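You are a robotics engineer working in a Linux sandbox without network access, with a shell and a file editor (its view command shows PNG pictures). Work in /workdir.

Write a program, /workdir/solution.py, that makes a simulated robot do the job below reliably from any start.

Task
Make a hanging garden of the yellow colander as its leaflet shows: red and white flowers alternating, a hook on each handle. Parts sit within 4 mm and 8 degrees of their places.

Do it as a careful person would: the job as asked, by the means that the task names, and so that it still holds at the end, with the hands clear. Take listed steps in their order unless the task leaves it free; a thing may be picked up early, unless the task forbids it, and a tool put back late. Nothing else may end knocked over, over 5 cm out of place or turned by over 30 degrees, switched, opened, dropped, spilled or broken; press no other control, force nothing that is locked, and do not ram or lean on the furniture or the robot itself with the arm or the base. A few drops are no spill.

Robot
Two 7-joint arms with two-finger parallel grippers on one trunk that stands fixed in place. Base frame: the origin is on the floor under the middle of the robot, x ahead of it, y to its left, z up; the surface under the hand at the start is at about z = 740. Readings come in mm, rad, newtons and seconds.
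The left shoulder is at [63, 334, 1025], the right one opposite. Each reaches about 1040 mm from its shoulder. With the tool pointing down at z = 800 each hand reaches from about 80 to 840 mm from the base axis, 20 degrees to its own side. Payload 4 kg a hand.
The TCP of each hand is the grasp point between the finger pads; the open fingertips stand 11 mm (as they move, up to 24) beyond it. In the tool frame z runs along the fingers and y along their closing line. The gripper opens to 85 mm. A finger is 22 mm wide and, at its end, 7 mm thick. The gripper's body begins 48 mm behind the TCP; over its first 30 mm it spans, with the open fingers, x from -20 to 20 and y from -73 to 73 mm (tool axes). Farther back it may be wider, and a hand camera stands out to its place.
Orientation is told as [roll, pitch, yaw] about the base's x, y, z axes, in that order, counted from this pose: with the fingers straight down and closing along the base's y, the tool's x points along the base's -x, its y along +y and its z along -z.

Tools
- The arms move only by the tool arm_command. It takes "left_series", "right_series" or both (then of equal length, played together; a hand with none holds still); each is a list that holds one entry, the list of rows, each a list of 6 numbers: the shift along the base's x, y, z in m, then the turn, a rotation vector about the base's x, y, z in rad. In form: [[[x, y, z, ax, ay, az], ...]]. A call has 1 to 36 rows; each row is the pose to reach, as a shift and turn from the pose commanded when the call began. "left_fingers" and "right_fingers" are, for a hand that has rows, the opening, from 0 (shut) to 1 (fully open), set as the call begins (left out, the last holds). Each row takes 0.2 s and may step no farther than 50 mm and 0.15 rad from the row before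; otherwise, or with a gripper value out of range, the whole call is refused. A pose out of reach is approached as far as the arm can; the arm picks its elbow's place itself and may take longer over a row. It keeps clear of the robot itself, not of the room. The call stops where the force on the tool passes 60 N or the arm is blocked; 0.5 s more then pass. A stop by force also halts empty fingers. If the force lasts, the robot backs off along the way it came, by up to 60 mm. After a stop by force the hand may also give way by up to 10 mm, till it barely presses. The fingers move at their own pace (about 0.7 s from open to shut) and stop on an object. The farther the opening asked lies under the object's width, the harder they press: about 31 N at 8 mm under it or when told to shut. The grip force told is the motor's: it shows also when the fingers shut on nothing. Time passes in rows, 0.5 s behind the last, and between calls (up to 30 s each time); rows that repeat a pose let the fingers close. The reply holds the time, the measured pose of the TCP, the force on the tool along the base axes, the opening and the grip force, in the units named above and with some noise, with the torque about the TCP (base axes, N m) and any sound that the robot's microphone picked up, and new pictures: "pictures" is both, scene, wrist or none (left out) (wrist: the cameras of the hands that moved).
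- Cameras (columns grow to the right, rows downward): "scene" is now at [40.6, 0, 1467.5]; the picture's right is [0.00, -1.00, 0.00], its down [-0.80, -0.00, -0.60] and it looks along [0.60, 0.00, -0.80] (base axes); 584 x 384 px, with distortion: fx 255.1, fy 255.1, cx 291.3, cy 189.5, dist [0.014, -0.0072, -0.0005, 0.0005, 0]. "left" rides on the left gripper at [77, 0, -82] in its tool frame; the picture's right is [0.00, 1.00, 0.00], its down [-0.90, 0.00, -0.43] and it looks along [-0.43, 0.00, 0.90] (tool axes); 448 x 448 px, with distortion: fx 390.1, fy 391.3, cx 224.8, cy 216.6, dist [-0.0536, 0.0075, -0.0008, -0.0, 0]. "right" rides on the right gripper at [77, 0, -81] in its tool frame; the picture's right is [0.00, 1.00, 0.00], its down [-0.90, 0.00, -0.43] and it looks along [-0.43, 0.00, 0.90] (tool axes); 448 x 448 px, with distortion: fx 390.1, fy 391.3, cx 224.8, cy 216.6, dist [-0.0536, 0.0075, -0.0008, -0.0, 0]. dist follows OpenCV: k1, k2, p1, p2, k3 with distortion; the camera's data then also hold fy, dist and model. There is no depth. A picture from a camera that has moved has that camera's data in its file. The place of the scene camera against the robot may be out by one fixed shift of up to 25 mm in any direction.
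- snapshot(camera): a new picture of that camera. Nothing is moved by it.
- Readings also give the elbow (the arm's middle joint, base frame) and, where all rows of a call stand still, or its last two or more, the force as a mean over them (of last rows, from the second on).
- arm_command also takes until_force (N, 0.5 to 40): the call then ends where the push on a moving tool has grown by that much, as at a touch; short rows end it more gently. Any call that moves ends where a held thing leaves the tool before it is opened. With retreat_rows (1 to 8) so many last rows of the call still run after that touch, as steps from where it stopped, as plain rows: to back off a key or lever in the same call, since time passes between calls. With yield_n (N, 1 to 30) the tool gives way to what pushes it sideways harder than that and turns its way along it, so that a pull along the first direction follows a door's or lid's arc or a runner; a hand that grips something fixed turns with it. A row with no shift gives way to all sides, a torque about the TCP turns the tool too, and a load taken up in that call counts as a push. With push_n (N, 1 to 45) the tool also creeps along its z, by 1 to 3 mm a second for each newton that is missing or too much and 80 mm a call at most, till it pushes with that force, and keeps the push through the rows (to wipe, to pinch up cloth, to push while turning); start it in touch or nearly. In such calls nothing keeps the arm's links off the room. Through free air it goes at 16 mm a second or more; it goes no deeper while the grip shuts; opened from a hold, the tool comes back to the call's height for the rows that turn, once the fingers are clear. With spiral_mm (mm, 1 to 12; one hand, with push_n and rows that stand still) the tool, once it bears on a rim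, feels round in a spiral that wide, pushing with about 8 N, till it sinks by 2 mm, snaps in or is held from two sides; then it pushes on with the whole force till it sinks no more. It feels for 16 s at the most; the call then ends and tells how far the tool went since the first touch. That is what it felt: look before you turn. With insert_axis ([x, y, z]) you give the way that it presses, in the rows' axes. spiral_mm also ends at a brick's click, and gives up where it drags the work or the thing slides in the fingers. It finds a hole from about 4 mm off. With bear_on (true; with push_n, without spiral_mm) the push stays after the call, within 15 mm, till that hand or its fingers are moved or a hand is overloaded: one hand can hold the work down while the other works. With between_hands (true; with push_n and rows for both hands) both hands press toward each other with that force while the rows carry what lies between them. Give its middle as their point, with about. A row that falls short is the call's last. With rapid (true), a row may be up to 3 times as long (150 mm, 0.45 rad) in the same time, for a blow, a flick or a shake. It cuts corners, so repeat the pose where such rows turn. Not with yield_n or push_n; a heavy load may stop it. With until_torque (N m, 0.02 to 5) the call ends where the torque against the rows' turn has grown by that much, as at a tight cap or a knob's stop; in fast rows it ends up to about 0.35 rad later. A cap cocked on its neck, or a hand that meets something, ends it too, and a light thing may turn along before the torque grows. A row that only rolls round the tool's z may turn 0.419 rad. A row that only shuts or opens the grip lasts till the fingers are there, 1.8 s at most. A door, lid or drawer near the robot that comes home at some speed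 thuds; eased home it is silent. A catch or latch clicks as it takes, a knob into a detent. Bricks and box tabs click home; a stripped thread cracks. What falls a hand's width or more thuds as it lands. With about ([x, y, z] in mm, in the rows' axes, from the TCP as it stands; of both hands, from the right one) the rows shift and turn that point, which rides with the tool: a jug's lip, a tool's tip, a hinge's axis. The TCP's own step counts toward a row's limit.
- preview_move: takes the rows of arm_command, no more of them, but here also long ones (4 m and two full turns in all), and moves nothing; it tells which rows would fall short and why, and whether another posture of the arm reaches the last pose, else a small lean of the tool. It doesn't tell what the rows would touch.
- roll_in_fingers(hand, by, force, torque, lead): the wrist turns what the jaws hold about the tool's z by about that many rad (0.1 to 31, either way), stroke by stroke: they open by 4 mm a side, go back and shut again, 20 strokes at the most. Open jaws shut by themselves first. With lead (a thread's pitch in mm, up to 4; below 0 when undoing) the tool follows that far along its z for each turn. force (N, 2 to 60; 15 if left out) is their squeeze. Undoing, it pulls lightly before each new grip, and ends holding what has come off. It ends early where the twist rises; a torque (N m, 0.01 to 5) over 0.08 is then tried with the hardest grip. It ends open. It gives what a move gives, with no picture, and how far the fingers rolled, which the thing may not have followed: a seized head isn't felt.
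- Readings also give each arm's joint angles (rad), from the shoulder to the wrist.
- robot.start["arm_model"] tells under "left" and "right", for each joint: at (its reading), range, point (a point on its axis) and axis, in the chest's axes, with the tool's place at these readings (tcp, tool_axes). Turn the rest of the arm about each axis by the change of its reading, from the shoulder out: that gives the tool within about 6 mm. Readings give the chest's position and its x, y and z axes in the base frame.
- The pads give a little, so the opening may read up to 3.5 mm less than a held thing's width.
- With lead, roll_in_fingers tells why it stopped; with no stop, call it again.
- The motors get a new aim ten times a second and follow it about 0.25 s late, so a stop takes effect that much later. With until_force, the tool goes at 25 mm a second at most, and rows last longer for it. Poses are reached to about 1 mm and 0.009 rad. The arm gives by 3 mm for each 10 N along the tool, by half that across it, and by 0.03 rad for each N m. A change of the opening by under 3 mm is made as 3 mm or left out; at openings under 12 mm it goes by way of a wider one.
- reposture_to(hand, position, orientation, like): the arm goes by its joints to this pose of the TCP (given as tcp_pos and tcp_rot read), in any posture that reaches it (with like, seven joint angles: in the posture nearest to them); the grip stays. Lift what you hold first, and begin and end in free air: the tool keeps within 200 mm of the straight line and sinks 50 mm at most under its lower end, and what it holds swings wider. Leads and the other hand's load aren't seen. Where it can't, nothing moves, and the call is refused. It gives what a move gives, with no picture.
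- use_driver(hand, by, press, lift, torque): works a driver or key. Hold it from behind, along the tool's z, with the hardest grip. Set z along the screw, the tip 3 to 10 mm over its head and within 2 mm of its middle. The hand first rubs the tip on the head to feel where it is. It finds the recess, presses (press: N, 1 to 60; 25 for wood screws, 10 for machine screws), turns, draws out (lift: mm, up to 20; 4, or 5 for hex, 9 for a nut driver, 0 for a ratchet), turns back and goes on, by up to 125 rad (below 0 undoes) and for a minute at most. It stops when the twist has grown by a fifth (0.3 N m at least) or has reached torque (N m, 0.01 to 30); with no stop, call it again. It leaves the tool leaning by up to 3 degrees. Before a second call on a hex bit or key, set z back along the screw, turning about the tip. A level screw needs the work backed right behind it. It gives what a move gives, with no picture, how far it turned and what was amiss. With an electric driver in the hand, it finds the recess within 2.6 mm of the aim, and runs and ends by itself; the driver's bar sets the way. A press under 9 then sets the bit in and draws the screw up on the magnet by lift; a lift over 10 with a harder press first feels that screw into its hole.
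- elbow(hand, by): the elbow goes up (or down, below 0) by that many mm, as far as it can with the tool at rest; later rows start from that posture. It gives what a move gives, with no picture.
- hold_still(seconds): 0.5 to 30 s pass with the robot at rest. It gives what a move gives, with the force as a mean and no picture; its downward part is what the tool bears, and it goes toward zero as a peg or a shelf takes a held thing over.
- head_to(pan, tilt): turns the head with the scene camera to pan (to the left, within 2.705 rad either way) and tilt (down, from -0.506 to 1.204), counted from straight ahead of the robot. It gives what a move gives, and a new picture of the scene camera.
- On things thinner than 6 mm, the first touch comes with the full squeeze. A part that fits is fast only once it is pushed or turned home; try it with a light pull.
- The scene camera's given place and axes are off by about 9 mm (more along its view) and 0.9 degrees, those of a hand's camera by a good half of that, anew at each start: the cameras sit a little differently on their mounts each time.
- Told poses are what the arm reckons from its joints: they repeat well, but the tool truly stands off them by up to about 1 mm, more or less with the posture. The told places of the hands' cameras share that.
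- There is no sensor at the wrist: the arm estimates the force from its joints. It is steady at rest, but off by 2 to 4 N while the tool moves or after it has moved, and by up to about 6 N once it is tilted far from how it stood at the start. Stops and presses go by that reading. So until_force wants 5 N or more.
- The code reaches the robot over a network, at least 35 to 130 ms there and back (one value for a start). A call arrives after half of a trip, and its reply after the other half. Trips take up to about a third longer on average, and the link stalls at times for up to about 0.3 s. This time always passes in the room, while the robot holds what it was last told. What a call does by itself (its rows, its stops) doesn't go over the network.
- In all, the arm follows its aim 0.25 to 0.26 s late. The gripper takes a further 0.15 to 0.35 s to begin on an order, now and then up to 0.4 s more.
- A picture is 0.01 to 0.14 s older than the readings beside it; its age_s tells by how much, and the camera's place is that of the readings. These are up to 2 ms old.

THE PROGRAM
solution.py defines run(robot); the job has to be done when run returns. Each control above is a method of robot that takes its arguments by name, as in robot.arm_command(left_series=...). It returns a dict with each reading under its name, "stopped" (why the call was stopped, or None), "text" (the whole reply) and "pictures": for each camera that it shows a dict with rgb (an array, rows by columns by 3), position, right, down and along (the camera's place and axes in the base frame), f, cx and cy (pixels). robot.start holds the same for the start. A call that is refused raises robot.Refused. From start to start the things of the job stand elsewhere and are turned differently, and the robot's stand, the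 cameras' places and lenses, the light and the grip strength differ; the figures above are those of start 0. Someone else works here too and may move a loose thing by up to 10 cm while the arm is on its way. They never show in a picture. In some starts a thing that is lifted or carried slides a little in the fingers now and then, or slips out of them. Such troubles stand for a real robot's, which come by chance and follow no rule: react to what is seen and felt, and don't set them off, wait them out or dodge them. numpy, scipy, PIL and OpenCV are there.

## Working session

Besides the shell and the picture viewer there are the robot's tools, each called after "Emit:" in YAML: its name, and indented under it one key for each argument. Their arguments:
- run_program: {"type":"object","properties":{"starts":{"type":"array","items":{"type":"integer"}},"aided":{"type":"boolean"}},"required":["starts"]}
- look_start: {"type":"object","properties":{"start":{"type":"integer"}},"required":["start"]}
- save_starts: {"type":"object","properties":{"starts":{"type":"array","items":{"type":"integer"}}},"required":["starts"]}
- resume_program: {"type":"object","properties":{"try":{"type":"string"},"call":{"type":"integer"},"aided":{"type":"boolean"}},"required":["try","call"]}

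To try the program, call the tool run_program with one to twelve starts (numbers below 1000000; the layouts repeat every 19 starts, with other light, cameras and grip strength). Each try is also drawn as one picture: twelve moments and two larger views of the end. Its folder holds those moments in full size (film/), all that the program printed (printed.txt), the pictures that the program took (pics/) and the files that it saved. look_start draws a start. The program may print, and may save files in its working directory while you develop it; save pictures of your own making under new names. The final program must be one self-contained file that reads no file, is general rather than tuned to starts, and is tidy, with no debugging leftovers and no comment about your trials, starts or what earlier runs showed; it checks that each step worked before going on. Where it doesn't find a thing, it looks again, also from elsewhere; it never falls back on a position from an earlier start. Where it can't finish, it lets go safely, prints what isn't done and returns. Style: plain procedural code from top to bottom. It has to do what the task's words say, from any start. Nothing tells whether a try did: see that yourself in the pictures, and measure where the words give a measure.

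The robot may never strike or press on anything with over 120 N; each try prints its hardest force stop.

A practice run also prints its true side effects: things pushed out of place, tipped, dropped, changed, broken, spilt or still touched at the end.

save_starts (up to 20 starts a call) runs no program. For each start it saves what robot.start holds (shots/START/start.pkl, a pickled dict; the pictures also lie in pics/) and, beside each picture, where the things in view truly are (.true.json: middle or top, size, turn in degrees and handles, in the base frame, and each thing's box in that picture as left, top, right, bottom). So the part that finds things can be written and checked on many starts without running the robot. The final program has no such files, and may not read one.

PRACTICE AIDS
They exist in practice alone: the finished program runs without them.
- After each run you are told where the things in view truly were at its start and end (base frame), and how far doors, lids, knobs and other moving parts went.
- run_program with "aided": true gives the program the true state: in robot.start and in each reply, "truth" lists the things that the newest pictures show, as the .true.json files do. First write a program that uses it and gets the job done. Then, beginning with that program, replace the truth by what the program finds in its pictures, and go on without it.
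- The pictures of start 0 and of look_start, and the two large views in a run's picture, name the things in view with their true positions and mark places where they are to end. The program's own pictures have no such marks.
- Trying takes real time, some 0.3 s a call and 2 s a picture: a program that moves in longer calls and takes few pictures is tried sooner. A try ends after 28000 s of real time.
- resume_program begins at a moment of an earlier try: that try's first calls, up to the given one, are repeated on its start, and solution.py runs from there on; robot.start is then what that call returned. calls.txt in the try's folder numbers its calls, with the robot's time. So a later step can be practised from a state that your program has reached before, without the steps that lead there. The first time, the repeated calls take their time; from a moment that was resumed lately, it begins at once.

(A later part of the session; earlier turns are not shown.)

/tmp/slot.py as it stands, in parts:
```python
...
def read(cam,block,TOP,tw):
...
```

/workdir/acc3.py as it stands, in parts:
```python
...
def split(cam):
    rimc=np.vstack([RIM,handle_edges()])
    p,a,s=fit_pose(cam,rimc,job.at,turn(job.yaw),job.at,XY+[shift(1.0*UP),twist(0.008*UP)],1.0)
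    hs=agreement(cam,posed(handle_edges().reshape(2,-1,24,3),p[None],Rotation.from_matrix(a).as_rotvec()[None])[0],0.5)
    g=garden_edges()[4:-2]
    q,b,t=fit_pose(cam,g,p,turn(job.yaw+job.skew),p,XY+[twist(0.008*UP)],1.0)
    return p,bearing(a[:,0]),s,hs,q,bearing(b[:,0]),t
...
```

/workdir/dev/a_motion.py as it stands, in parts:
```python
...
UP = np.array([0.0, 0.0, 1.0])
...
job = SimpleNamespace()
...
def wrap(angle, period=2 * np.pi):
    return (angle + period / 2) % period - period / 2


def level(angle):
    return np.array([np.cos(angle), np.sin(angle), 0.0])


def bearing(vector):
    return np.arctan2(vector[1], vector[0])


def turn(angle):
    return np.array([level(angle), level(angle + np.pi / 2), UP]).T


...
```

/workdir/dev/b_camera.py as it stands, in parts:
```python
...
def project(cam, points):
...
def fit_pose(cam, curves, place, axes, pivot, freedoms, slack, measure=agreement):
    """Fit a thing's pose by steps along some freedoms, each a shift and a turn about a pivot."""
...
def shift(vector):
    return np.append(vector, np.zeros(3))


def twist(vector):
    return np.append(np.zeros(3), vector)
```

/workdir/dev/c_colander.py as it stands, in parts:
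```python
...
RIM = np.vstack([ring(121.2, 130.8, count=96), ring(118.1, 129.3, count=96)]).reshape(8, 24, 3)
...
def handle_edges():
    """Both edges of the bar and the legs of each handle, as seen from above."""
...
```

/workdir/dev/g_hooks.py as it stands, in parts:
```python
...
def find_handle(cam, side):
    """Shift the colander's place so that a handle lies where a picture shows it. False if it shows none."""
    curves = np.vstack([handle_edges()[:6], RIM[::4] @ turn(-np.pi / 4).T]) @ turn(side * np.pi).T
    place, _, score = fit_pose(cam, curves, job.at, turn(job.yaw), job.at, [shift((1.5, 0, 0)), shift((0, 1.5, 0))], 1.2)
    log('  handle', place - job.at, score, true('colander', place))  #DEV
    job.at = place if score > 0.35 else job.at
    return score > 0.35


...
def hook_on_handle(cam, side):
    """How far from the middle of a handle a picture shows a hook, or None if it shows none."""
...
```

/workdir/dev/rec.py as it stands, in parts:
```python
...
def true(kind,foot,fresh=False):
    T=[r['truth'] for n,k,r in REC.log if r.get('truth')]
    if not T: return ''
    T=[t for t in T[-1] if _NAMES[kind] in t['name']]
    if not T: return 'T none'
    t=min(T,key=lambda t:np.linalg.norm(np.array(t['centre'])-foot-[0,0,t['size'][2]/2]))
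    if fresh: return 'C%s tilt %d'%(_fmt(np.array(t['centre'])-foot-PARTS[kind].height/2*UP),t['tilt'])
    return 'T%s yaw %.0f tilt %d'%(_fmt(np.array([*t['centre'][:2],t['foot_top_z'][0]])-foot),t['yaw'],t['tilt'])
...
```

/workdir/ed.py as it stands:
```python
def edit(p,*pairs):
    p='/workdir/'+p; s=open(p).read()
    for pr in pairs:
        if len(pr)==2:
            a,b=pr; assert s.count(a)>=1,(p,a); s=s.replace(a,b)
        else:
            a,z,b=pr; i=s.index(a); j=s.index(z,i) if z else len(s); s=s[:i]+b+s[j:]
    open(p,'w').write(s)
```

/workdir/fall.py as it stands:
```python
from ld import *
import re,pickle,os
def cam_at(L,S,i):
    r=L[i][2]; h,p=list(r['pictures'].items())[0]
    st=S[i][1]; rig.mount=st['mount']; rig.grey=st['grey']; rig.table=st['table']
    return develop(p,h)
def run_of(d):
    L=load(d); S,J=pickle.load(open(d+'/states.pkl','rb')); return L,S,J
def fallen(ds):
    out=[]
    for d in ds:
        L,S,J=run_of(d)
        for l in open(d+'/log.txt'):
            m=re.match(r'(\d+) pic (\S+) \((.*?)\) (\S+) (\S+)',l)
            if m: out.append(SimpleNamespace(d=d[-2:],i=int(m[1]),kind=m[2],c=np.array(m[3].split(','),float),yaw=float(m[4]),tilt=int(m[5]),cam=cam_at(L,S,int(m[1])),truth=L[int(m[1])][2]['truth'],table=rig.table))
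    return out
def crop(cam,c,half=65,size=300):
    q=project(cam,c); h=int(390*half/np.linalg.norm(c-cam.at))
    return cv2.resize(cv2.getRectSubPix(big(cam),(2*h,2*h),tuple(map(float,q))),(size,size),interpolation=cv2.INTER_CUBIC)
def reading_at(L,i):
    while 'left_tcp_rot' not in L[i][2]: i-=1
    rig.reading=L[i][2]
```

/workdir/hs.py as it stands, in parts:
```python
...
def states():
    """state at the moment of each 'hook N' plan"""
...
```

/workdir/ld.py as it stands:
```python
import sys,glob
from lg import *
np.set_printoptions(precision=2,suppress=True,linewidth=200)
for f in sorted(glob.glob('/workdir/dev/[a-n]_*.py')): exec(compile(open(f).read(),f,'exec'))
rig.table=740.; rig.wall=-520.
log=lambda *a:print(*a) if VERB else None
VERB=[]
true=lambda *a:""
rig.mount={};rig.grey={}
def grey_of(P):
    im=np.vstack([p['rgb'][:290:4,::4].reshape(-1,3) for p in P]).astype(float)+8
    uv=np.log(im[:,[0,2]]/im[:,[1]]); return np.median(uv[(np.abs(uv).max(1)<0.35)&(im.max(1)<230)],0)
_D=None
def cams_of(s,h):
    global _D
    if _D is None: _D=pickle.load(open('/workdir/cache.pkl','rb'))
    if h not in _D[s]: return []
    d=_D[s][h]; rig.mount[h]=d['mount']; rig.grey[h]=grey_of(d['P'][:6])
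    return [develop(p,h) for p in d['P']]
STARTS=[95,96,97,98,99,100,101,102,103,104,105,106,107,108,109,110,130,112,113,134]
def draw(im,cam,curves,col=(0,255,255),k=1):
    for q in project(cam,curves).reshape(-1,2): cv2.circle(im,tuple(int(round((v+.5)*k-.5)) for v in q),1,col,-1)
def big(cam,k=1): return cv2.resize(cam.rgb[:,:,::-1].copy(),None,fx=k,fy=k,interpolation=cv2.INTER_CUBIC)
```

```bash
cd /workdir && cat dev/e_plan.py; grep -n "skew" dev/*.py | grep -v DEV | cut -c1-160; ls runs/*/states.pkl | wc -l; ls runs/*/states.pkl | cut -d/ -f2 | cut -d_ -f1 | uniq -c
```

```text
# ---------------------------------------------------------------- what stands where

# Views that cover the table, each as hand, x, y, heading and lean.
SURVEY = [("right", 440, -580, -1.5, 0.85), ("right", 780, -560, -0.9, 0.85), ("right", 780, -340, 0, 0.55),
          ("right", 760, -70, 0, 0.5), ("right", 430, -70, 0, 0.44), ("right", 430, -330, 0, 0.44),
          ("left", 470, 150, 0, 0.44), ("left", 780, 170, 0, 0.5), ("left", 780, 470, 0, 0.55), ("left", 470, 480, 0, 0.44)]
CORNERS = [("right", 640, -250, 0.7, 0.44), ("right", 300, -200, 1.2, 0.3), ("left", 640, 300, -0.7, 0.44),
           ("left", 300, 200, -1.2, 0.3)]


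def column(at, radius, height, lid=True):
    count = max(8, int(radius * 0.8))
    return at + np.vstack([ring(radius, z, count=count) for z in np.linspace(0, height, int(height / 13) + 2)]
                          + [ring(min(radius / 2, 26), height, count=12)] * lid)


def surface(thing):
    if PARTS[thing.kind].fallen:
        return thing.at + PARTS[thing.kind].fallen.body @ turn(thing.yaw).T
    if thing.kind == "block":
        return standing(np.vstack([rectangle(65, 18, 24)[:, ::2], rectangle(45, 3, 57)[:, ::2]]).reshape(-1, 3),
                        np.array([(*thing.at[:2], thing.yaw)]), thing.at[2])[0]
    if thing.kind in ("disc", "stopper"):
        return np.vstack([column(thing.at, PARTS[thing.kind].radius, 10),
                          column(thing.at, PARTS[thing.kind].jaws[0] / 2, PARTS[thing.kind].height)])
    return column(thing.at, PARTS[thing.kind].radius, PARTS[thing.kind].height)


def seat_of(kind, hole=None):
    return job.at + (0 if hole is None else turn(job.yaw + job.skew) @ HOLES[hole]) + PARTS[kind].seat * UP


def colander_surface():
    wall = [ring(radius, z, count=70) for radius, z in ((72, 51), (89, 69), (102, 89), (111, 108), (117, 130))]
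    handles = np.vstack([handle_edges()[:, ::5].reshape(-1, 3) * (1, 1, share) for share in (0.3, 0.55, 0.8, 1.03)])
    return job.at + np.vstack(wall + [column(0, 121, 131, False), handles @ turn(job.yaw).T])


def planted(kinds, hole=-1):
    return [column(seat_of(kind, k), PARTS[kind].radius, PARTS[kind].height)
            for kind, k in job.done if k != hole and kind in kinds]


def obstacles(without=None, hole=-1):
    """Points on all that is known to stand about, but for one loose thing or what is planted in one hole."""
    return np.vstack([job.leaflet, colander_surface()] + planted(("cup", "pot", "red", "white", "stopper"), hole)
                     + [surface(thing) for thing in job.loose if thing is not without])


def note_things(cam, sought=None):
    """Enter the upright things of a picture, and fallen ones of a part that is sought, as loose things. Returns them."""
    def on_table(kinds):
        return [thing for kind in kinds for thing in find_things(kind, cam, rig.table)
                if thing.at[0] > NEAR_EDGE and apart(thing.at, job.at) > 95
                and apart(unproject(cam, project(cam, surface(thing).mean(0)), rig.table + 140)[0], job.at) > 105]

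    found = on_table(NEEDED)
    fallen = on_table([kind for kind, shape in PARTS.items() if shape.fallen and shape.part == sought])
    found += [thing for thing in fallen if all(apart(thing.at, other.at) > 36 for other in found)]
    for thing in sorted(found, key=lambda thing: thing.score - PARTS[thing.kind].least):
        large = thing.kind in ("disc", "block")
        job.loose = [old for old in job.loose if apart(old.at, thing.at) > (76 if large and old.kind == thing.kind else 36)]
        job.loose.append(thing)
    return [thing for thing in found if any(thing is other for other in job.loose)]


def loose(part):
    return [thing for thing in job.loose if PARTS[thing.kind].part == part]


def nearest(things, point, limit):
    return min((thing for thing in things if apart(thing.at, point) < limit),
               key=lambda thing: apart(thing.at, point), default=None)


def forget(thing):
    job.loose = [other for other in job.loose if other is not thing]


def silhouettes(cam, clouds, margin=17):
    """The part of a picture that the open fingers and some known things take up."""
    known = np.zeros(cam.bright.shape, np.uint8)
    known[260:, :95] = known[260:, 353:] = 1
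    for points in clouds:
        cv2.fillConvexPoly(known, cv2.convexHull(project(cam, points).astype(np.int32)), 1)
    return cv2.dilate(known, np.ones((margin, margin))) > 0


def find_clutter(cams):
    """Points that some picture shows as coloured but unknown, and that none shows as bare table."""
    cells = lattice(np.arange(250, 1000, 14), np.arange(-800, 800, 14), rig.table + np.array([30, 60, 90, 120]))
    coloured_in, bare_in = np.zeros((2, len(cells)))
    for cam in cams:
        tinted = np.abs(cam.tint).max(2) > 0.2
        unknown = ~silhouettes(cam, [job.leaflet, colander_surface()] + [surface(thing) for thing in job.loose])
        pixels = project(cam, cells)
        coloured_in += sample(unknown & ndimage.binary_opening(tinted, iterations=2), pixels)
        bare_in += sample(unknown & ~ndimage.binary_dilation(tinted, iterations=3), pixels)
    return cells[(coloured_in > 0.5) & (bare_in < 0.5)]


def find_wall(cams):
    """Where the table ends at the lighter wall on the right."""
    across, steps = np.arange(-440, -960, -3), 0
    for cam in cams:
        pixels = project(cam, lattice(np.arange(300, 800, 10), across, [rig.table])).reshape(-1, len(across), 2)
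        shade, inside = np.log(sample(cam.bright, pixels) + 1), (np.abs(pixels - 224) < 220).all(2)
        steps += (np.clip(shade[:, 6:] - shade[:, :-6], -0.4, 0.4) * (inside[:, 6:] & inside[:, :-6])).mean(0)
    return across[steps.argmax() + 3] if steps.max() > 0.3 else rig.wall


def survey(hand, x, y, heading, lean, sought=None):
    take_turn(hand)
    if rig.reading[hand + "_opening"] < 60:
        set_fingers(hand, 85)
    cam = view(hand, np.array([x, y, rig.table]), 520, heading - outward(hand, (x, y)), lean)
    note_things(cam, sought)
    return cam


def missing(part):
    return len(loose(part)) + sum(kind == part for kind, _ in job.done) < NEEDED[part]


def look_for(part, near):
    """Look round a point and then over the table, till as many of a part are known as are still needed.

    Returns the spots that have the part's colour, but where not even a closer look made it out.
    """
    hand = min(SHOULDER, key=lambda hand: apart(SHOULDER[hand], near) - 150 * (hand in rig.out))
    x, y = np.clip(near[:2], (380, rig.wall + 150), (780, 500))
    elsewhere, doubtful = sorted(SURVEY + CORNERS, key=lambda stop: apart(stop[1:], near)), []
    for stop in [(hand, x, y, outward(hand, (x, y)), LOOK_DOWN)] + elsewhere:
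        if missing(part):
            for spot in suspects(survey(*stop, part), part):
                if missing(part) and all(apart(spot, old) > 50 for old in doubtful):
                    note_things(view(stop[0], spot, 370), part)
                    log('  suspect', spot)  #DEV
                    doubtful += [] if nearest(loose(part), spot, 45) else [spot]
            log('  looked', stop, [(t.kind, t.at[:2], t.score) for t in loose(part)])  #DEV
    return doubtful


def mark_colours(cam, part):
    """Mark each pixel as speaking for a fallen part, against it, or neither where it shows something known."""
    flower = part in ("red", "white")
    alike = ("red", "white") if flower else (part,)
    marks = (cam.tint[..., 0] > 0.45) & (cam.tint[..., 1] < 0.05) if part == "pot" else coloured(cam, part)
    if part in ("cup", "white"):
        marks &= cam.bright > 1.3 * np.median(cam.bright)
    if flower:
        marks |= leafy(cam) | ((cam.bright < 0.65 * np.median(cam.bright)) & (np.abs(cam.tint - (0.15, -0.1)) < 0.15).all(2))
    known = silhouettes(cam, [cloud[cloud[:, 2] > rig.table + 125] for cloud in planted(alike)], 7)
    known |= silhouettes(cam, [job.leaflet] + [surface(thing) for kind in alike for thing in loose(kind)])
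    hidden = silhouettes(cam, planted(("red", "white")))
    cam.marks = np.where(marks, 1.0 - known, 0.4 * hidden - 0.7)
    return cam


def stray_spots(cam, part):
    """Where on the table a picture shows a patch of a part's colour that is not accounted for."""
    marks = ndimage.binary_opening((mark_colours(cam, part).marks == 1) & (leafy(cam) | (part not in ("red", "white"))))
    return [unproject(cam, [middle_of(blob)], rig.table + 22)[0] for blob in blobs(marks, least=120)]


def suspects(cam, part):
    """The stray spots in the open, away from all that is known. The cup's colour is too like the table's to tell."""
    if part == "cup" or not PARTS[part].profile:
        return []
    known = silhouettes(cam, [colander_surface()] + [surface(thing) for thing in job.loose], 3)
    return [spot for spot in stray_spots(cam, part)
            if NEAR_EDGE + 20 < spot[0] < 960 and rig.wall + 15 < spot[1] < 800
            and not sample(known, project(cam, spot[None]))[0] and cdist([spot], job.clutter).min(initial=100) > 45]


def colour_agreement(cam, bodies, slack):
    """For each body, the sum of the marks that it covers in a picture."""
    pixels = project(cam, bodies)
    spread = pixels - pixels.mean(-2, keepdims=True)
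    area = np.sqrt(np.linalg.det(spread.swapaxes(-1, -2) @ spread)) / pixels.shape[-2]
    return area * sample(cv2.GaussianBlur(cam.marks, (0, 0), slack), pixels).mean(-1)


def fit_stray(part, cams, centre, floor):
    """Points on the part that some marked pictures show over a floor round a centre, or None. It may be sunk in a hole."""
    body = body_of(part) - PARTS[part].height / 2 * UP

    def placed(points, p):
        bodies = posed(points, p[:, :3], np.c_[p[:, 3:], np.zeros(len(p))])
        return bodies + np.maximum(rig.table - bodies[:, :, 2:].min(1, keepdims=True), 0) * UP

    def bodies_at(p):
        return np.maximum(placed(body[::len(body) // 100], p), (-np.inf, -np.inf, floor))

    places = lattice(np.arange(-128, 129, 8), np.arange(-128, 129, 8), np.arange(4, 100, 8)) + (*centre[:2], floor)
    place = places[sum(colour_agreement(cam, places[:, None] + lattice(*[[-12, 0, 12]] * 3), 2) for cam in cams).argmax()]
    poses = lattice([-14, 0, 14], [-14, 0, 14], [-42, -28, -14, 0, 14], *[np.arange(-3, 3.1, 0.5)] * 2)
    poses = poses[np.hypot(*poses[:, 3:].T) < 3.2] + (*place, 0, 0)
    starts = poses[np.argsort(-sum(colour_agreement(cam, bodies_at(poses), 4) for cam in cams))[:24:3]]
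    pose, _ = max((fit_edges(cams, bodies_at, start, [3, 3, 3, 0.12, 0.12], 1.0, colour_agreement) for start in starts),
                  key=lambda fit: fit[1])
    axes = Rotation.from_rotvec([*pose[3:], 0]).as_matrix()  #DEV
    new = np.mean([sample(cam.marks == 1, project(cam, bodies_at(pose[None]))) for cam in cams])
    log('  stray', part, pose[:3] - job.at, np.degrees(np.arccos(axes[2, 2])), np.degrees(bearing(axes[:, 2])), _, new, true(part, pose[:3] - PARTS[part].height / 2 * UP, True))  #DEV
    return placed(body, pose[None])[0] if new > 0.25 else None


def take_stock():
    for across in (0.7 * job.at[1], 200.0, -100.0):
        target = np.array([880.0, across, rig.table + 110])
        job.leaflet = find_leaflet(view("left", target, 560, -outward("left", target), 0.9))
        if job.leaflet is not None:
            break
    else:
        raise RuntimeError("the leaflet was not found")
    cams = [survey(*stop) for stop in SURVEY]
    job.clutter, rig.wall = find_clutter(cams), find_wall(cams)
    log('stock', rig.wall, [(t.kind, t.at[:2].round()) for t in job.loose], len(job.clutter))  #DEV


# ---------------------------------------------------------------- choosing how to hold the hand

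AROUND = np.arange(0, 2 * np.pi, np.pi / 18)


def fingertip(opening):
    """How far the fingertips stand beyond the TCP."""
    return np.sqrt(57 ** 2 - (opening / 2 - 5) ** 2) - 31.9


def hand_boxes(opening):
    """The hand as boxes in the tool's frame: from and to along x, half the width, from and to along z."""
    tip, half = fingertip(opening), opening / 2
    return np.array([(-11, 11, half + 7, tip - 6, tip), (-11, 11, half + 13, tip - 42, tip - 6),
                     (-16, 16, half + 32, tip - 75, tip - 42), (-20, 20, 73, -100, -48), (-54, 66, 38, -160, -82),
                     (66, 100, 20, -120, -83), (40, 80, 50, -162, -128), (-50, 50, 50, -370, -160)], np.float32)


def gap_to_hand(points, opening):
    """The least room between the hand and some points in the tool's frame."""
    (x, y, z), boxes = points.astype(np.float32).T, hand_boxes(opening).T[..., None]
    return np.sqrt((np.maximum(np.maximum(boxes[0] - x, x - boxes[1]), 0) ** 2 + np.maximum(abs(y) - boxes[2], 0) ** 2
                    + np.maximum(np.maximum(boxes[3] - z, z - boxes[4]), 0) ** 2).min(initial=1e6))


def clearance(points, hand, pos, heading, lean, opening):
    """The least room between the hand and the table or some points, at a pose and on the way up from it."""
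    boxes, axes = hand_boxes(opening)[2:], tool_axes(heading, lean)
    room = 6 + pos[2] - rig.table + ((boxes[:, :2] * axes[2, 0]).min(1) + (boxes[:, 3:] * axes[2, 2]).min(1)).min()
    for higher in (0, 60, 120, 180):
        place = within_reach(hand, pos + higher * UP, heading, lean)
        if higher == 0 or apart(place, pos) > 1:
            room = min(room, gap_to_hand((points - place) @ axes, opening))
    return room


def gap_to_arm(points, hand, pos, heading, lean):
    """The least room between some points and the wrist with the near half of the forearm."""
    wrist, joints = wrist_from_shoulder(hand, pos, heading, lean), elbow_up(hand, pos, heading, lean)
    forearm = Rotation.from_euler("ZY", [bearing(wrist), joints[1] + joints[3]]).apply(UP)
    spine = SHOULDER[hand] + wrist + np.vstack([np.outer([30, 60, 90, 120], tool_axes(heading, lean)[:, 2]),
                                                np.outer([0, -40, -80, -120, -160], forearm)])
    return cdist(points, spine).min(initial=1000) - 50


def best_attitude(hand, pose_at, attitudes, points, opening, headroom):
    """Of some (heading, lean) pairs, the one with most room and fewest twists and failures.

    Returns its merit, and the hand's position, heading and lean.
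    """
    best = (-np.inf, None, None, None)
    middle, reach = pose_at(*attitudes[0]), max(260, 480 * np.sin(min(abs(attitudes[0][1]), 1.5)))
    points, clutter = (cloud[np.linalg.norm((cloud - middle)[:, :2], axis=1) < reach] for cloud in (points, job.clutter))
    for heading, lean in sorted(attitudes, key=lambda pair: abs(wrap(pair[0] - outward(hand, middle)))):
        pos, spin = pose_at(heading, lean), abs(wrap(heading - outward(hand, middle)))
        corners = pos + np.array([(100, 0, -83), (0, 75, -48), (0, -75, -48), (0, 0, 25)]) @ tool_axes(heading, lean).T
        if (26 - 2 * spin > best[0] and spin < 2.7 and corners[:, 1].min() > rig.wall + 22
                and all(reaches(hand, place, heading, lean) for place in
                        (pos, pos + headroom * UP, within_reach(hand, pos + 2.7 * headroom * UP, heading, lean)))
                and gap_to_arm(points, hand, pos, heading, lean) > 15):
            room = clearance(points, hand, pos, heading, lean, opening)
            failures = sum(apart(place, pos) < 45 and abs(wrap(h - heading)) < 0.45 and abs(t - lean) < 0.18
                           for other, place, h, t in job.failures if other == hand)
            merit = (min(room, 18) + min(room, 6) * 4 - 24 - 2 * spin - 5 * failures
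                     + min(clearance(clutter, hand, pos, heading, lean, opening), 20) * 0.4)
            best = max(best, (merit, pos, heading, lean), key=lambda choice: choice[0])
    return best


def merit_of(hand, pose, points, headroom, opening=22):
    return best_attitude(hand, lambda *_: pose[0], [pose[1:]], points, opening, headroom)[0]


def grip_point(shape, foot, heading, lean):
    """Where the TCP goes to hold an upright thing whose foot is at a point."""
    beyond = (shape.grip - shape.low - 11 * np.sin(lean)) / np.cos(lean)
    return foot + shape.grip * UP + tool_axes(heading, lean)[:, 2] * (beyond - fingertip(shape.jaws[0]))


def plan_transfer(thing, seat=None, hole=-1):
    """The hand and attitude to take an upright thing with, and the heading to bring it to its seat with."""
    shape, plans = PARTS[thing.kind], []
    here, there = obstacles(thing), obstacles(thing, hole)
    for hand in sorted(SHOULDER, key=lambda hand: apart(SHOULDER[hand], thing.at) - 150 * (hand in rig.out)):
        for lean in (0.3, 0.15, 0.45, 0.0, 0.6, 0.72, 0.85):
            take = put = best_attitude(hand, lambda h, t: grip_point(shape, thing.at, h, t), [(h, lean) for h in AROUND],
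                                       there if thing.at[2] > rig.table + 20 else here, shape.jaws[1], 90)
            if take[1] is not None and seat is not None:
                headings = take[2] - thing.yaw + job.yaw + AROUND[::6] if thing.kind == "disc" else AROUND
                put = best_attitude(hand, lambda h, t: grip_point(shape, seat, h, t), [(h, lean) for h in headings],
                                    there, shape.jaws[0] + 12, 90)
            if put[1] is not None:
                plans.append(SimpleNamespace(merit=take[0] + put[0] - 8 * abs(lean - 0.25), take_merit=take[0], hand=hand,
                                             heading=take[2], lean=lean, put_heading=put[2], put_lean=lean))
                if plans[-1].merit > 47:
                    break
        if plans and max(plan.merit for plan in plans) > 35:
            break
    return max(plans, key=lambda plan: plan.merit, default=None)


def plan_righting(thing):
    """The hand and attitude to take a fallen thing with, and the lean that rights it, or only keeps it as it lies."""
    shape, points, plans = PARTS[thing.kind], obstacles(thing), []
    for hand, side, lean in product(SHOULDER, (1, -1), np.arange(-0.45, 0.96, 0.1)):
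        headings = AROUND[::3] if shape.fallen.tilt > 3 else [thing.yaw + np.pi * (side < 0)]
        take = best_attitude(hand, lambda h, t: grip_point(shape, thing.at, h, t), [(h, lean) for h in headings],
                             points, shape.jaws[1], 90)
        righted = lean + side * (1.45 if shape.fallen.tilt > 3 else min(shape.fallen.tilt, 1.7))
        if take[1] is not None:
            fits = -0.5 < righted < 1.5
            plans.append(SimpleNamespace(merit=take[0] - 6 * abs(lean - 0.1) - (6 * abs(righted - 0.5) if fits else 20),
                                         take_merit=take[0], hand=hand, heading=take[2], lean=lean,
                                         put_lean=righted if fits else lean))
    return max(plans, key=lambda plan: plan.merit, default=None)


def plan_take(thing, seat=None, hole=-1):
    return plan_righting(thing) if PARTS[thing.kind].fallen else plan_transfer(thing, seat, hole)


def plan_fetch(body, floor):
    """The hand, pose and opening to take a thing that lies anyhow on a floor, by its middle or else toward an end."""
    shown, points, plans = body[body[:, 2] > floor], obstacles(), []
    lengthwise = np.linalg.svd(shown - shown.mean(0), full_matrices=False)[2][0]

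    def width(heading, lean):
        x, y, _ = ((shown - spot) @ tool_axes(heading, lean)).T
        return 2 * np.abs(y[np.abs(x) < 14]).max(initial=0)

    for share in (0.0, 0.16, -0.16, 0.32, -0.32):
        spot = (shown.min(0) + shown.max(0)) / 2 + share * np.ptp(shown @ lengthwise) * lengthwise
        for hand in SHOULDER:
            for opening, lean, beyond in lattice([52, 62, 72, 85], np.arange(0, 1.41, 0.2), [15, 6]):
                beyond = min(beyond, (spot[2] - floor - 2 - 11 * np.sin(lean)) / np.cos(lean))
                attitudes = [(h, lean) for h in AROUND if width(h, lean) < opening - 9]
                merit, *pose = best_attitude(hand, lambda h, t: spot + (beyond - 22) * tool_axes(h, t)[:, 2], attitudes,
                                             points, opening, 60) if attitudes else [-np.inf]
                if merit > -12:
                    plans.append(SimpleNamespace(merit=merit - 0.5 * opening - 6 * lean + 1.5 * beyond - 50 * abs(share),
                                                 hand=hand, pose=pose, opening=opening, width=width(*pose[1:])))
        if any(plan.merit > 0 for plan in plans):
            break
    return max(plans, key=lambda plan: plan.merit, default=None)


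def plan_sweep(spot):
    """The hand and both end poses of a stroke with shut fingers, off the bowl's foot and through a spot, or None."""
    points, plans = obstacles(), []
    points = points[(np.abs(np.linalg.norm((points - job.at)[:, :2], axis=1) - 133) > 14) | (points[:, 2] > rig.table + 120)]
    for hand, side, (nearest_in, length), lean, slant in product(SHOULDER, (1, -1), ((80, 140), (80, 100), (90, 100)),
                                                                 (-0.9, 1.05, 1.2), np.arange(-0.75, 0.8, 0.15)):
        out = bearing(spot - job.at) - 0.4 * side
        deepest = job.at + max(0.9 * apart(spot, job.at) - 22, nearest_in) * level(out) + 15 * UP
        heading, ahead = out + np.pi * (lean > 0) + slant, level(out + side * np.pi / 2)
        way = [backed((deepest + along * ahead, heading - side * along / 290, lean), fingertip(0))
               for along in np.linspace(-50, length, 8)]
        merit = min(merit_of(hand, pose, points, 0, 0) for pose in way + [backed(way[0], 65)])
        if merit > 0:
            merit += 0.1 * length - nearest_in - 12 * abs(side * slant + 0.3) - 4 * ahead[0]
            plans.append((merit, hand, way[0], way[-1]))
    log('SWEEP', spot - job.at, max(plans, key=lambda plan: plan[0]) if plans else None)  #DEV
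    return max(plans, key=lambda plan: plan[0])[1:] if plans else None


def free_spot(hand, radius, height, lean, least_spin, far_from):
    """A bare place for a load, and how to hold the hand there with the TCP at a height: (position, heading)."""
    spots = lattice(np.arange(360, 700, 30), np.arange(max(rig.wall + 150, -500), 480, 30), [rig.table])
    points = np.vstack([obstacles(), job.clutter, job.clutter + 30 * UP])
    room = cKDTree(points[:, :2]).query(spots[:, :2])[0] - radius
    for centre, distance in [(job.at, 130)] + [(point, 230) for point in far_from]:
        room[np.linalg.norm((spots - centre)[:, :2], axis=1) < distance] = -200
    merits = (np.minimum(room, 80) - 0.04 * np.linalg.norm((spots - tool_frame(hand)[0])[:, :2], axis=1)
              - 0.3 * np.maximum(np.linalg.norm((spots - SHOULDER[hand])[:, :2], axis=1) - 620, 0))
    best = (-np.inf, None, None)
    for k in np.argsort(-merits):
        if best[0] < merits[k] + 40 and room[k] > 8:
            goal = spots[k] + height * UP
            attitudes = [(h, lean) for h in AROUND if abs(wrap(h - outward(hand, goal))) >= least_spin
                         and reaches(hand, goal, h, lean) and gap_to_hand((points - goal) @ tool_axes(h, lean), 75) > 15]
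            if attitudes:
                merit, pos, heading, _ = best_attitude(hand, lambda *_: goal, attitudes, points, 75, 90)
                best = max(best, (merits[k] + 2 * merit, pos, heading), key=lambda choice: choice[0])
    return best[1:]


def cross(hand, pos, heading, lean, radius=0.0, below=0.0):
    """Travel to above a point, just clear of all on the way. A load has a radius and hangs below the TCP."""
    take_turn(hand)
    way = np.linspace(tool_frame(hand)[0][:2], pos[:2], 30)
    points = obstacles()
    near = points[cKDTree(way).query(points[:, :2])[0] < max(95, radius + 50), 2]
    return travel(hand, pos, heading, lean, near.max(initial=rig.table + 130) + 35 + max(below, 35))
dev/e_plan.py:32:    return job.at + (0 if hole is None else turn(job.yaw + job.skew) @ HOLES[hole]) + PARTS[kind].seat * UP
dev/f_job.py:21:        curves, yaw = garden_edges(), job.yaw + job.skew
dev/f_job.py:265:        skew = wrap(bearing(tool_axes(heading, lean) @ load.axes[:, 0]) - job.yaw, np.pi / 3)
dev/f_job.py:266:        turned = heading - skew if load.kind == "disc" else heading
dev/f_job.py:309:    skew = wrap(bearing(axes[:, 0]) - job.yaw, np.pi / 3) * (kind == "disc")
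dev/f_job.py:310:    error = max(apart(place, seat) / (7 if flower else 3), abs(place[2] - seat[2]) / 5, abs(skew) / 0.025)
dev/f_job.py:314:    return SimpleNamespace(kind=kind, at=place, yaw=bearing(axes[:, 0]), score=score, error=error, skew=skew)
dev/f_job.py:402:            job.skew += seated.skew
dev/z_run.py:42:    job.skew, job.load, job.block = 0.0, None, None
148
      2 014
     12 015
      2 016
      3 017
      4 018
      1 019
      8 020
      1 021
      1 022
      1 023
      1 024
      1 025
      2 026
      1 027
      6 028
      1 029
      8 030
      1 031
      1 032
      9 033
     10 034
      6 035
      6 036
     12 037
      1 038
      1 039
      1 040
      1 041
      1 042
      1 045
     12 046
      1 047
      1 048
      1 049
      1 050
      1 052
      1 053
      1 054
      1 055
      1 056
      1 057
      1 058
      1 059
      1 060
      1 062
      1 063
      4 065
      1 067
      1 068
      1 069
      2 072
      1 073
      1 074
      3 075
      1 077
```

```bash
cd /workdir && cat > thy.py <<'E'
from fall import *
import sys
from multiprocessing import Pool
def one(d):
    out=[]
    try: L,S,J=run_of(d)
    except Exception: return out
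    for l in open(d+'/log.txt'):
        m=re.match(r'(\d+)\s+handle ',l)
        if not m: continue
        i=int(m[1])
        if i not in S: continue
        T=[t for t in (L[i][2].get('truth') or []) if 'colander' in t['name']]
        if not T: continue
        try: cam=cam_at(L,S,i)
        except Exception: continue
        j=S[i][0]; at,yaw=j['at'],j['yaw']
        side=min((0,1),key=lambda s:np.linalg.norm(project(cam,at+136*level(yaw+s*np.pi)+126*UP)-224))
        curves = np.vstack([handle_edges()[:6], RIM[::4] @ turn(-np.pi / 4).T]) @ turn(side * np.pi).T
        ty=yaw+wrap(np.radians(T[0]['yaw'])-yaw,np.pi); tb=np.array([*T[0]['centre'][:2],0])+136.6*level(ty+side*np.pi)
        R=turn(ty+side*np.pi); row=[d,i,np.degrees(yaw-ty)]
        for fr,y0 in (([],yaw),([twist(0.025*UP)],yaw),([twist(0.025*UP)],yaw+0.1)):
            place,axes,score=fit_pose(cam,curves,at,turn(y0),at,[shift((1.5,0,0)),shift((0,1.5,0))]+fr,1.2)
            y=ty+wrap(bearing(axes[:,0])-ty)
            e=((place+136.6*level(y+side*np.pi)-tb)@R)[:2]
            row+=[*e,np.degrees(y-ty),score]
        out.append(row)
    return out
if __name__=='__main__':
    ds=[d for d in sorted(glob.glob('runs/0[3-7]*')) if os.path.exists(d+'/states.pkl') and d>='runs/033']
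    with Pool(4) as p: rows=sum(p.map(one,ds),[])
    pickle.dump(rows,open('thy.pkl','wb'))
    A=np.array([r[2:] for r in rows]); print(len(A),'yaw err sd',A[:,0].std(),np.abs(A[:,0]).max())
    for k in range(3):
        B=A[:,1+4*k:5+4*k]; ok=B[:,3]>0.35
        print(k,ok.sum(),'mean',B[ok].mean(0),'sd',B[ok].std(0),'p99',np.percentile(np.abs(B[ok]),99,axis=0),'max',np.abs(B[ok]).max(0))
E
nproc; time python thy.py
```

```text
2
70 yaw err sd 1.2075448321504556 3.8762433257744373
0 57 mean [-0.58  0.65  0.96  0.51] sd [0.98 1.25 1.04 0.08] p99 [2.91 2.99 3.88 0.72] max [3.14 3.16 3.88 0.74]
1 62 mean [-0.5   0.24  0.43  0.52] sd [0.92 1.26 0.83 0.09] p99 [2.61 3.47 1.97 0.74] max [2.62 3.86 2.04 0.76]
2 56 mean [-0.46  1.1   1.61  0.5 ] sd [0.9  1.83 1.1  0.08] p99 [2.24 6.74 4.48 0.69] max [2.43 8.12 4.54 0.73]
real	0m11.165s
user	0m13.846s
sys	0m3.906s
```

```bash
cd /workdir && cat > tsk.py <<'E'
from fall import *
for d in [d for d in sorted(glob.glob('runs/0[3-7]*')) if os.path.exists(d+'/states.pkl') and d>='runs/033']:
    try: L,S,J=run_of(d)
    except Exception: continue
    seq=[]
    for i in sorted(S):
        T=L[i][2].get('truth') or []
        c=[t for t in T if 'colander' in t['name']]; k=[t for t in T if 'cork' in t['name']]
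        j=S[i][0]
        if c and k and ('disc',None) in j.get('done',[]):
            seq.append((i,c[0]['yaw'],np.degrees(wrap(np.radians(k[0]['yaw']-c[0]['yaw']),np.pi/3)),np.degrees(wrap(j['yaw']-np.radians(c[0]['yaw']),np.pi)),np.degrees(j['skew'])))
    if len(seq)>20:
        A=np.array(seq); q=A[np.linspace(0,len(A)-1,5).astype(int)]
        print(d[5:],'col',np.unique(A[:,1]),'skew',q[:,2].round(0),'yawerr',q[:,3].round(1),'jobskew %.1f'%A[-1,4])
E
python tsk.py; cat meas.py
```

```text
033_start19 col [-88.] skew [0. 0. 0. 0. 1.] yawerr [0.8 0.3 0.2 0.2 0.3] jobskew -0.2
033_start20 col [-81.] skew [0. 0. 0. 0. 0.] yawerr [0.7 2.9 3.7 3.9 3.7] jobskew -0.1
033_start27 col [-92.] skew [0. 0. 0. 0. 0.] yawerr [-0.2  1.1  2.8  3.2  1.6] jobskew -0.4
033_start32 col [-77.] skew [-0. -0. -0. -0. -0.] yawerr [1.3 0.9 1.3 1.8 1.2] jobskew -0.5
033_start33 col [156.] skew [0. 0. 0. 0. 0.] yawerr [1.1 1.5 2.3 2.6 2.2] jobskew -0.4
033_start34 col [-178.] skew [0. 0. 0. 0. 0.] yawerr [ 1.   0.  -0.   0.2 -0.2] jobskew 0.0
033_start35 col [-8.] skew [1. 1. 1. 1. 1.] yawerr [ 0.2  0.  -0.   0.3  0.3] jobskew 0.2
033_start36 col [178.] skew [0. 0. 0. 0. 0.] yawerr [-0.1 -0.   0.1  0.2  0. ] jobskew -0.0
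033_start37 col [-174. -173.] skew [1. 1. 1. 1. 0.] yawerr [ 0.4  0.4  0.5  0.9 -0.2] jobskew 0.5
035_start1 col [-82. -81.] skew [-1. -0. -0. -0. -0.] yawerr [-0.4 -0.4 -0.5  0.5  0.5] jobskew -0.2
035_start2 col [4.] skew [1. 1. 1. 1. 1.] yawerr [0.4 0.4 0.6 0.5 0.5] jobskew 0.2
035_start3 col [-90.] skew [0. 0. 0. 0. 1.] yawerr [0.  0.3 0.3 0.3 0.3] jobskew -0.2
035_start5 col [-9. -8. -7. -6. -5. -3.] skew [  0.  12.  22. -29.  15.] yawerr [ 0.1 12.3 17.9 14.5 16.5] jobskew 0.2
035_start7 col [-93. -92. -91. -90. -89. -88.] skew [0. 0. 0. 0. 0.] yawerr [ 0.4  0.2  0.4  0.4 -4.5] jobskew 0.0
035_start9 col [165.] skew [-0. -0. -0. -0. -0.] yawerr [-0.2 -0.2 -0.2 -0.2 -0.2] jobskew 0.1
036_start1 col [-81. -79. -78.] skew [-0. -0. -0. -0. -0.] yawerr [-0.4  0.1  0.1 -0.3 -0.3] jobskew -0.2
036_start2 col [4. 5.] skew [ 0. -1. -1. -1. -1.] yawerr [ 0.5 -0.5 -0.5 -0.4 -0.3] jobskew -0.3
036_start3 col [-98. -90.] skew [1. 1. 0. 0. 0.] yawerr [ 0.1  0.2  1.4 -0.8 -0.6] jobskew 0.6
036_start5 col [-3.] skew [0. 0. 0. 0. 0.] yawerr [-0.1 -0.1  0.1  0.1  0.2] jobskew -0.2
036_start7 col [-95. -94. -93. -92.] skew [0. 0. 0. 1. 0.] yawerr [ 0.3  0.3 -1.   1.2  1.7] jobskew -0.2
036_start9 col [165.] skew [-0. -0. -0. -0. -0.] yawerr [-0.1 -0.  -0.   0.2  0.2] jobskew 0.2
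052_start80 col [-179.] skew [0. 0. 0. 0. 0.] yawerr [0.5 0.3 0.3 0.5 0.1] jobskew -0.1
054_start80 col [-179.] skew [0. 0. 0. 0. 0.] yawerr [0.4 0.5 0.4 0.4 0.4] jobskew -0.1
055_start64 col [-133. -122. -113. -107.  -98.  -95.  -94.  -91.  -82.  -77.] skew [  0.  16.  16. -15.  12.] yawerr [  0.3 -18.7 -17.7   9.3 -21.7] jobskew -0.5
056_start64 col [-93.] skew [0. 0. 0. 0. 0.] yawerr [ 0.3  0.1  0.2  0.  -0. ] jobskew 0.1
057_start80 col [-179.] skew [0. 0. 0. 0. 0.] yawerr [0.4 0.4 0.3 0.4 0.3] jobskew 0.1
058_start80 col [-179.] skew [0. 0. 0. 0. 0.] yawerr [0.4 0.5 0.3 0.3 0.3] jobskew -0.1
059_start64 col [-93.] skew [1. 1. 1. 1. 1.] yawerr [0.3 0.3 0.3 0.3 0.4] jobskew 0.4
060_start64 col [-93. -92.] skew [ 0. -1. -1. -1. -1.] yawerr [ 0.2 -0.8 -0.6 -0.7 -0.7] jobskew -0.1
065_start119 col [-3.] skew [0. 0. 0. 0. 0.] yawerr [0.1 0.1 0.1 0.1 0.2] jobskew 0.2
065_start120 col [115.] skew [-1. -1. -1. -1. -1.] yawerr [-0.4 -0.5 -0.5 -0.4 -0.4] jobskew -0.0
065_start123 col [165.] skew [-0. -0. -0. -0. -0.] yawerr [0.5 0.3 0.5 0.9 1.2] jobskew 0.0
065_start124 col [-180.] skew [0. 0. 0. 0. 0.] yawerr [0.3 0.3 0.3 0.3 0.3] jobskew -0.0
import numpy as np,sys
def meas(n,c,yaw,stop,disc,cup,hook,pts):
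    c=np.array(c); H=np.array([c+77.5*np.array([np.cos(a),np.sin(a)]) for a in np.radians(yaw+30+60*np.arange(6))])
    e=max(np.linalg.norm(H-p,axis=1).min() for p in np.array(pts).reshape(-1,2))
    mid=max(np.linalg.norm(np.array(p)-c) for p in (stop,disc,cup))
    hk=''
    if hook:
        v=np.array(hook)-c; u=np.array([np.cos(np.radians(yaw)),np.sin(np.radians(yaw))]); hk='hook r %.1f side %.1f'%(abs(v@u),v[0]*u[1]-v[1]*u[0])
    print(n,'pots/flowers %.1f'%e,'centre parts %.1f'%mid,hk)
```

```bash
cd /workdir && python - <<'E'
from ed import edit
edit('dev/g_hooks.py',
('''    """Shift the colander's place so that a handle lies where a picture shows it. False if it shows none."""
    curves = np.vstack([handle_edges()[:6], RIM[::4] @ turn(-np.pi / 4).T]) @ turn(side * np.pi).T
    place, _, score = fit_pose(cam, curves, job.at, turn(job.yaw), job.at, [shift((1.5, 0, 0)), shift((0, 1.5, 0))], 1.2)
    log('  handle', place - job.at, score, true('colander', place))  #DEV
    job.at = place if score > 0.35 else job.at
    return score > 0.35
''','''    """Correct the colander's pose, but not the disc's turn, by a handle in a picture. False if it shows none."""
    curves = np.vstack([handle_edges()[:6], RIM[::4] @ turn(-np.pi / 4).T]) @ turn(side * np.pi).T
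    freedoms = [shift((1.5, 0, 0)), shift((0, 1.5, 0)), twist(0.02 * UP)]
    place, axes, score = max((fit_pose(cam, curves, job.at, turn(job.yaw + off), job.at, freedoms, 1.2)
                              for off in (0.0, 0.1, -0.1)), key=lambda fit: fit[2])
    turned = wrap(bearing(axes[:, 0]) - job.yaw)
    log('  handle', place - job.at, np.degrees(turned), score, true('colander', place))  #DEV
    if score > 0.35:
        job.at, job.yaw, job.skew = place, job.yaw + turned, job.skew - turned
    return score > 0.35
'''))
E
cat > thy2.py <<'E'
from fall import *
import sys,copy
from multiprocessing import Pool
def one(d):
    out=[]
    try: L,S,J=run_of(d)
    except Exception: return out
    lines=open(d+'/log.txt').read().split('\n')
    for n,l in enumerate(lines):
        m=re.match(r'(\d+)\s+handle \[.*\] (\S+)',l)
        if not m: continue
        i=int(m[1])
        if i not in S: continue
        T=[t for t in (L[i][2].get('truth') or []) if 'colander' in t['name']]
        try: cam=cam_at(L,S,i)
        except Exception: continue
        j=S[i][0]; vars(job).update(copy.deepcopy(j)); at,yaw=j['at'],j['yaw']
        side=min((0,1),key=lambda s:np.linalg.norm(project(cam,at+136*level(yaw+s*np.pi)+126*UP)-224))
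        curves = np.vstack([handle_edges()[:6], RIM[::4] @ turn(-np.pi / 4).T]) @ turn(side * np.pi).T
        p0,_,s0=fit_pose(cam,curves,at,turn(yaw),at,[shift((1.5,0,0)),shift((0,1.5,0))],1.2)
        old=(p0 if s0>0.35 else at)+136.6*level(yaw+side*np.pi)
        h=re.match(r'\d+\s+hung \[(.*?)\] (\S+)',lines[n+1])
        off=np.nan
        if h: 
            off=hook_on_handle(cam,side); off=-1 if off is None else off; ok=job.at is not at and not np.allclose(job.at,at)
        else: ok=find_handle(cam,side)
        new=job.at+136.6*level(job.yaw+side*np.pi); R=turn(yaw+side*np.pi)
        e=[np.nan]*4
        if T:
            ty=yaw+wrap(np.radians(T[0]['yaw'])-yaw,np.pi); tb=np.array([*T[0]['centre'][:2],0])+136.6*level(ty+side*np.pi)
            e=[*((old-tb)@R)[:2],*((new-tb)@R)[:2]]
        out.append([d,i,s0,ok,*((new-old)@R)[:2],np.degrees(job.yaw-yaw),*e,(np.linalg.norm(np.array(h[1].split(),float)[:2]) if float(h[2])>0.22 else -1) if h else np.nan,off])
    return out
if __name__=='__main__':
    ds=[d for d in sorted(glob.glob('runs/0[3-7]*')) if os.path.exists(d+'/states.pkl') and d>='runs/033']
    with Pool(2) as p: rows=sum(p.map(one,ds),[])
    pickle.dump(rows,open('thy.pkl','wb'))
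    A=np.array([r[2:] for r in rows],float); print(len(A),'old ok',(A[:,0]>.35).sum(),'new ok',A[:,1].sum())
    print('new-old mean',A[:,2:5].mean(0),'sd',A[:,2:5].std(0))
    B=A[~np.isnan(A[:,5]),5:9]; print(len(B),'truth old/new mean',B.mean(0),'rms',np.sqrt((B**2).mean(0)),'max',np.abs(B).max(0))
    for r,a in zip(rows,A):
        if np.abs(a[2:4]).max()>3 or (a[-2]<0)!=(a[-1]<0): print(r[0][5:],r[1],a)
E
time python thy2.py
```

```text
436 old ok 374 new ok 387.0
new-old mean [-0.05 -0.23 -0.2 ] sd [0.53 2.74 1.18]
70 truth old/new mean [-0.42  1.67 -0.42  0.33] rms [1.13 4.4  1.09 1.35] max [ 3.05 17.58  2.58  3.87]
033_start20 707 [  0.25   1.    -0.78 -19.55  -5.5   -0.19  17.58  -0.96  -1.97    nan    nan]
033_start20 751 [  0.26   1.     0.09 -17.75  -4.68   0.53  17.39   0.62  -0.36  -1.     0.  ]
033_start20 753 [  0.26   1.    -0.55 -18.07  -4.87   0.53  17.39  -0.02  -0.68  -1.     0.27]
033_start20 755 [  0.29   1.    -0.54 -18.33  -4.97   0.53  17.39  -0.01  -0.94  -1.     0.68]
033_start33 735 [ 0.41  1.   -0.04 -3.28 -1.26 -1.32  3.2  -1.37 -0.08   nan   nan]
034_start40 794 [ 0.43  1.   -5.3   2.31  1.08   nan   nan   nan   nan  0.5   2.73]
034_start47 650 [ 0.47  1.   -0.01  3.23  0.94   nan   nan   nan   nan  0.4   2.78]
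037_start59 720 [ 0.38  1.   -0.53 -9.27 -3.74   nan   nan   nan   nan   nan   nan]
037_start59 734 [ 0.37  1.   -0.71 -3.39 -3.54   nan   nan   nan   nan  5.3   8.67]
037_start59 787 [  0.26   1.    -0.64 -17.46  -4.63    nan    nan    nan    nan    nan    nan]
037_start59 803 [ 0.39  1.    0.21 -3.12 -4.3    nan   nan   nan   nan   nan   nan]
037_start59 830 [ 0.32  1.   -1.62 -9.76 -3.89   nan   nan   nan   nan  5.6   3.97]
037_start59 832 [ 0.34  1.   -0.91 -7.11 -2.77   nan   nan   nan   nan  6.2   0.91]
077_start175 684 [ 0.34  1.   -2.79 11.17  4.74   nan   nan   nan   nan -1.    0.68]
077_start175 686 [ 0.31  1.   -2.53 11.09  4.69   nan   nan   nan   nan -1.    0.  ]
077_start175 688 [0.37 1.   1.34 4.83 4.77  nan  nan  nan  nan 4.4  0.41]
077_start175 690 [ 0.27  1.   -3.72 17.23  4.84   nan   nan   nan   nan -1.    0.91]
077_start175 692 [ 0.26  1.   -3.51 17.05  4.91   nan   nan   nan   nan -1.    0.22]
077_start175 694 [ 0.26  1.   -2.75 18.19  6.89   nan   nan   nan   nan -1.    0.  ]
real	0m46.680s
user	1m25.346s
sys	0m2.296s
```

```bash
cd /workdir && cat > tv.py <<'E'
from fall import *
import copy,sys
ims=[]
for a in sys.argv[1:]:
    d,i=a.split(':'); i=int(i); L,S,J=run_of('runs/'+d); cam=cam_at(L,S,i); j=S[i][0]; vars(job).update(copy.deepcopy(j)); at,yaw=j['at'],j['yaw']
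    side=min((0,1),key=lambda s:np.linalg.norm(project(cam,at+136*level(yaw+s*np.pi)+126*UP)-224))
    curves = np.vstack([handle_edges()[:6], RIM[::4] @ turn(-np.pi / 4).T]) @ turn(side * np.pi).T
    p0,_,s0=fit_pose(cam,curves,at,turn(yaw),at,[shift((1.5,0,0)),shift((0,1.5,0))],1.2)
    VERB.append(1); find_handle(cam,side); print(a,s0)
    im=big(cam,2); draw(im,cam,curves[:,::2]@turn(yaw).T+p0,(0,0,255),2); draw(im,cam,curves[:,::2]@turn(job.yaw).T+job.at,(0,255,0),2)
    q=project(cam,at+120*level(yaw+side*np.pi)+126*UP)*2
    ims.append(cv2.getRectSubPix(im,(640,440),tuple(map(float,q))))
ims+=[ims[0]*0]*(len(ims)%2)
cv2.imwrite('/tmp/a.png',np.vstack([np.hstack(ims[k:k+2]) for k in range(0,len(ims),2)]))
E
python tv.py 034_start40:794 034_start47:650 037_start59:734 037_start59:830
```

```text
  handle [4.53 1.32 0.  ] 1.0835921060962954 0.4412197646015561 
034_start40:794 0.4312410993994746
  handle [0.25 2.36 0.  ] 0.9433678477104893 0.5013417819513306 
034_start47:650 0.4723423985290114
  handle [-0.82 -0.18  0.  ] -3.5426052092663296 0.4442471454833384 
037_start59:734 0.37446417892583855
  handle [-1.36 -0.29  0.  ] -3.8892446753204837 0.5250028022185207 
037_start59:830 0.31542034122980905
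```

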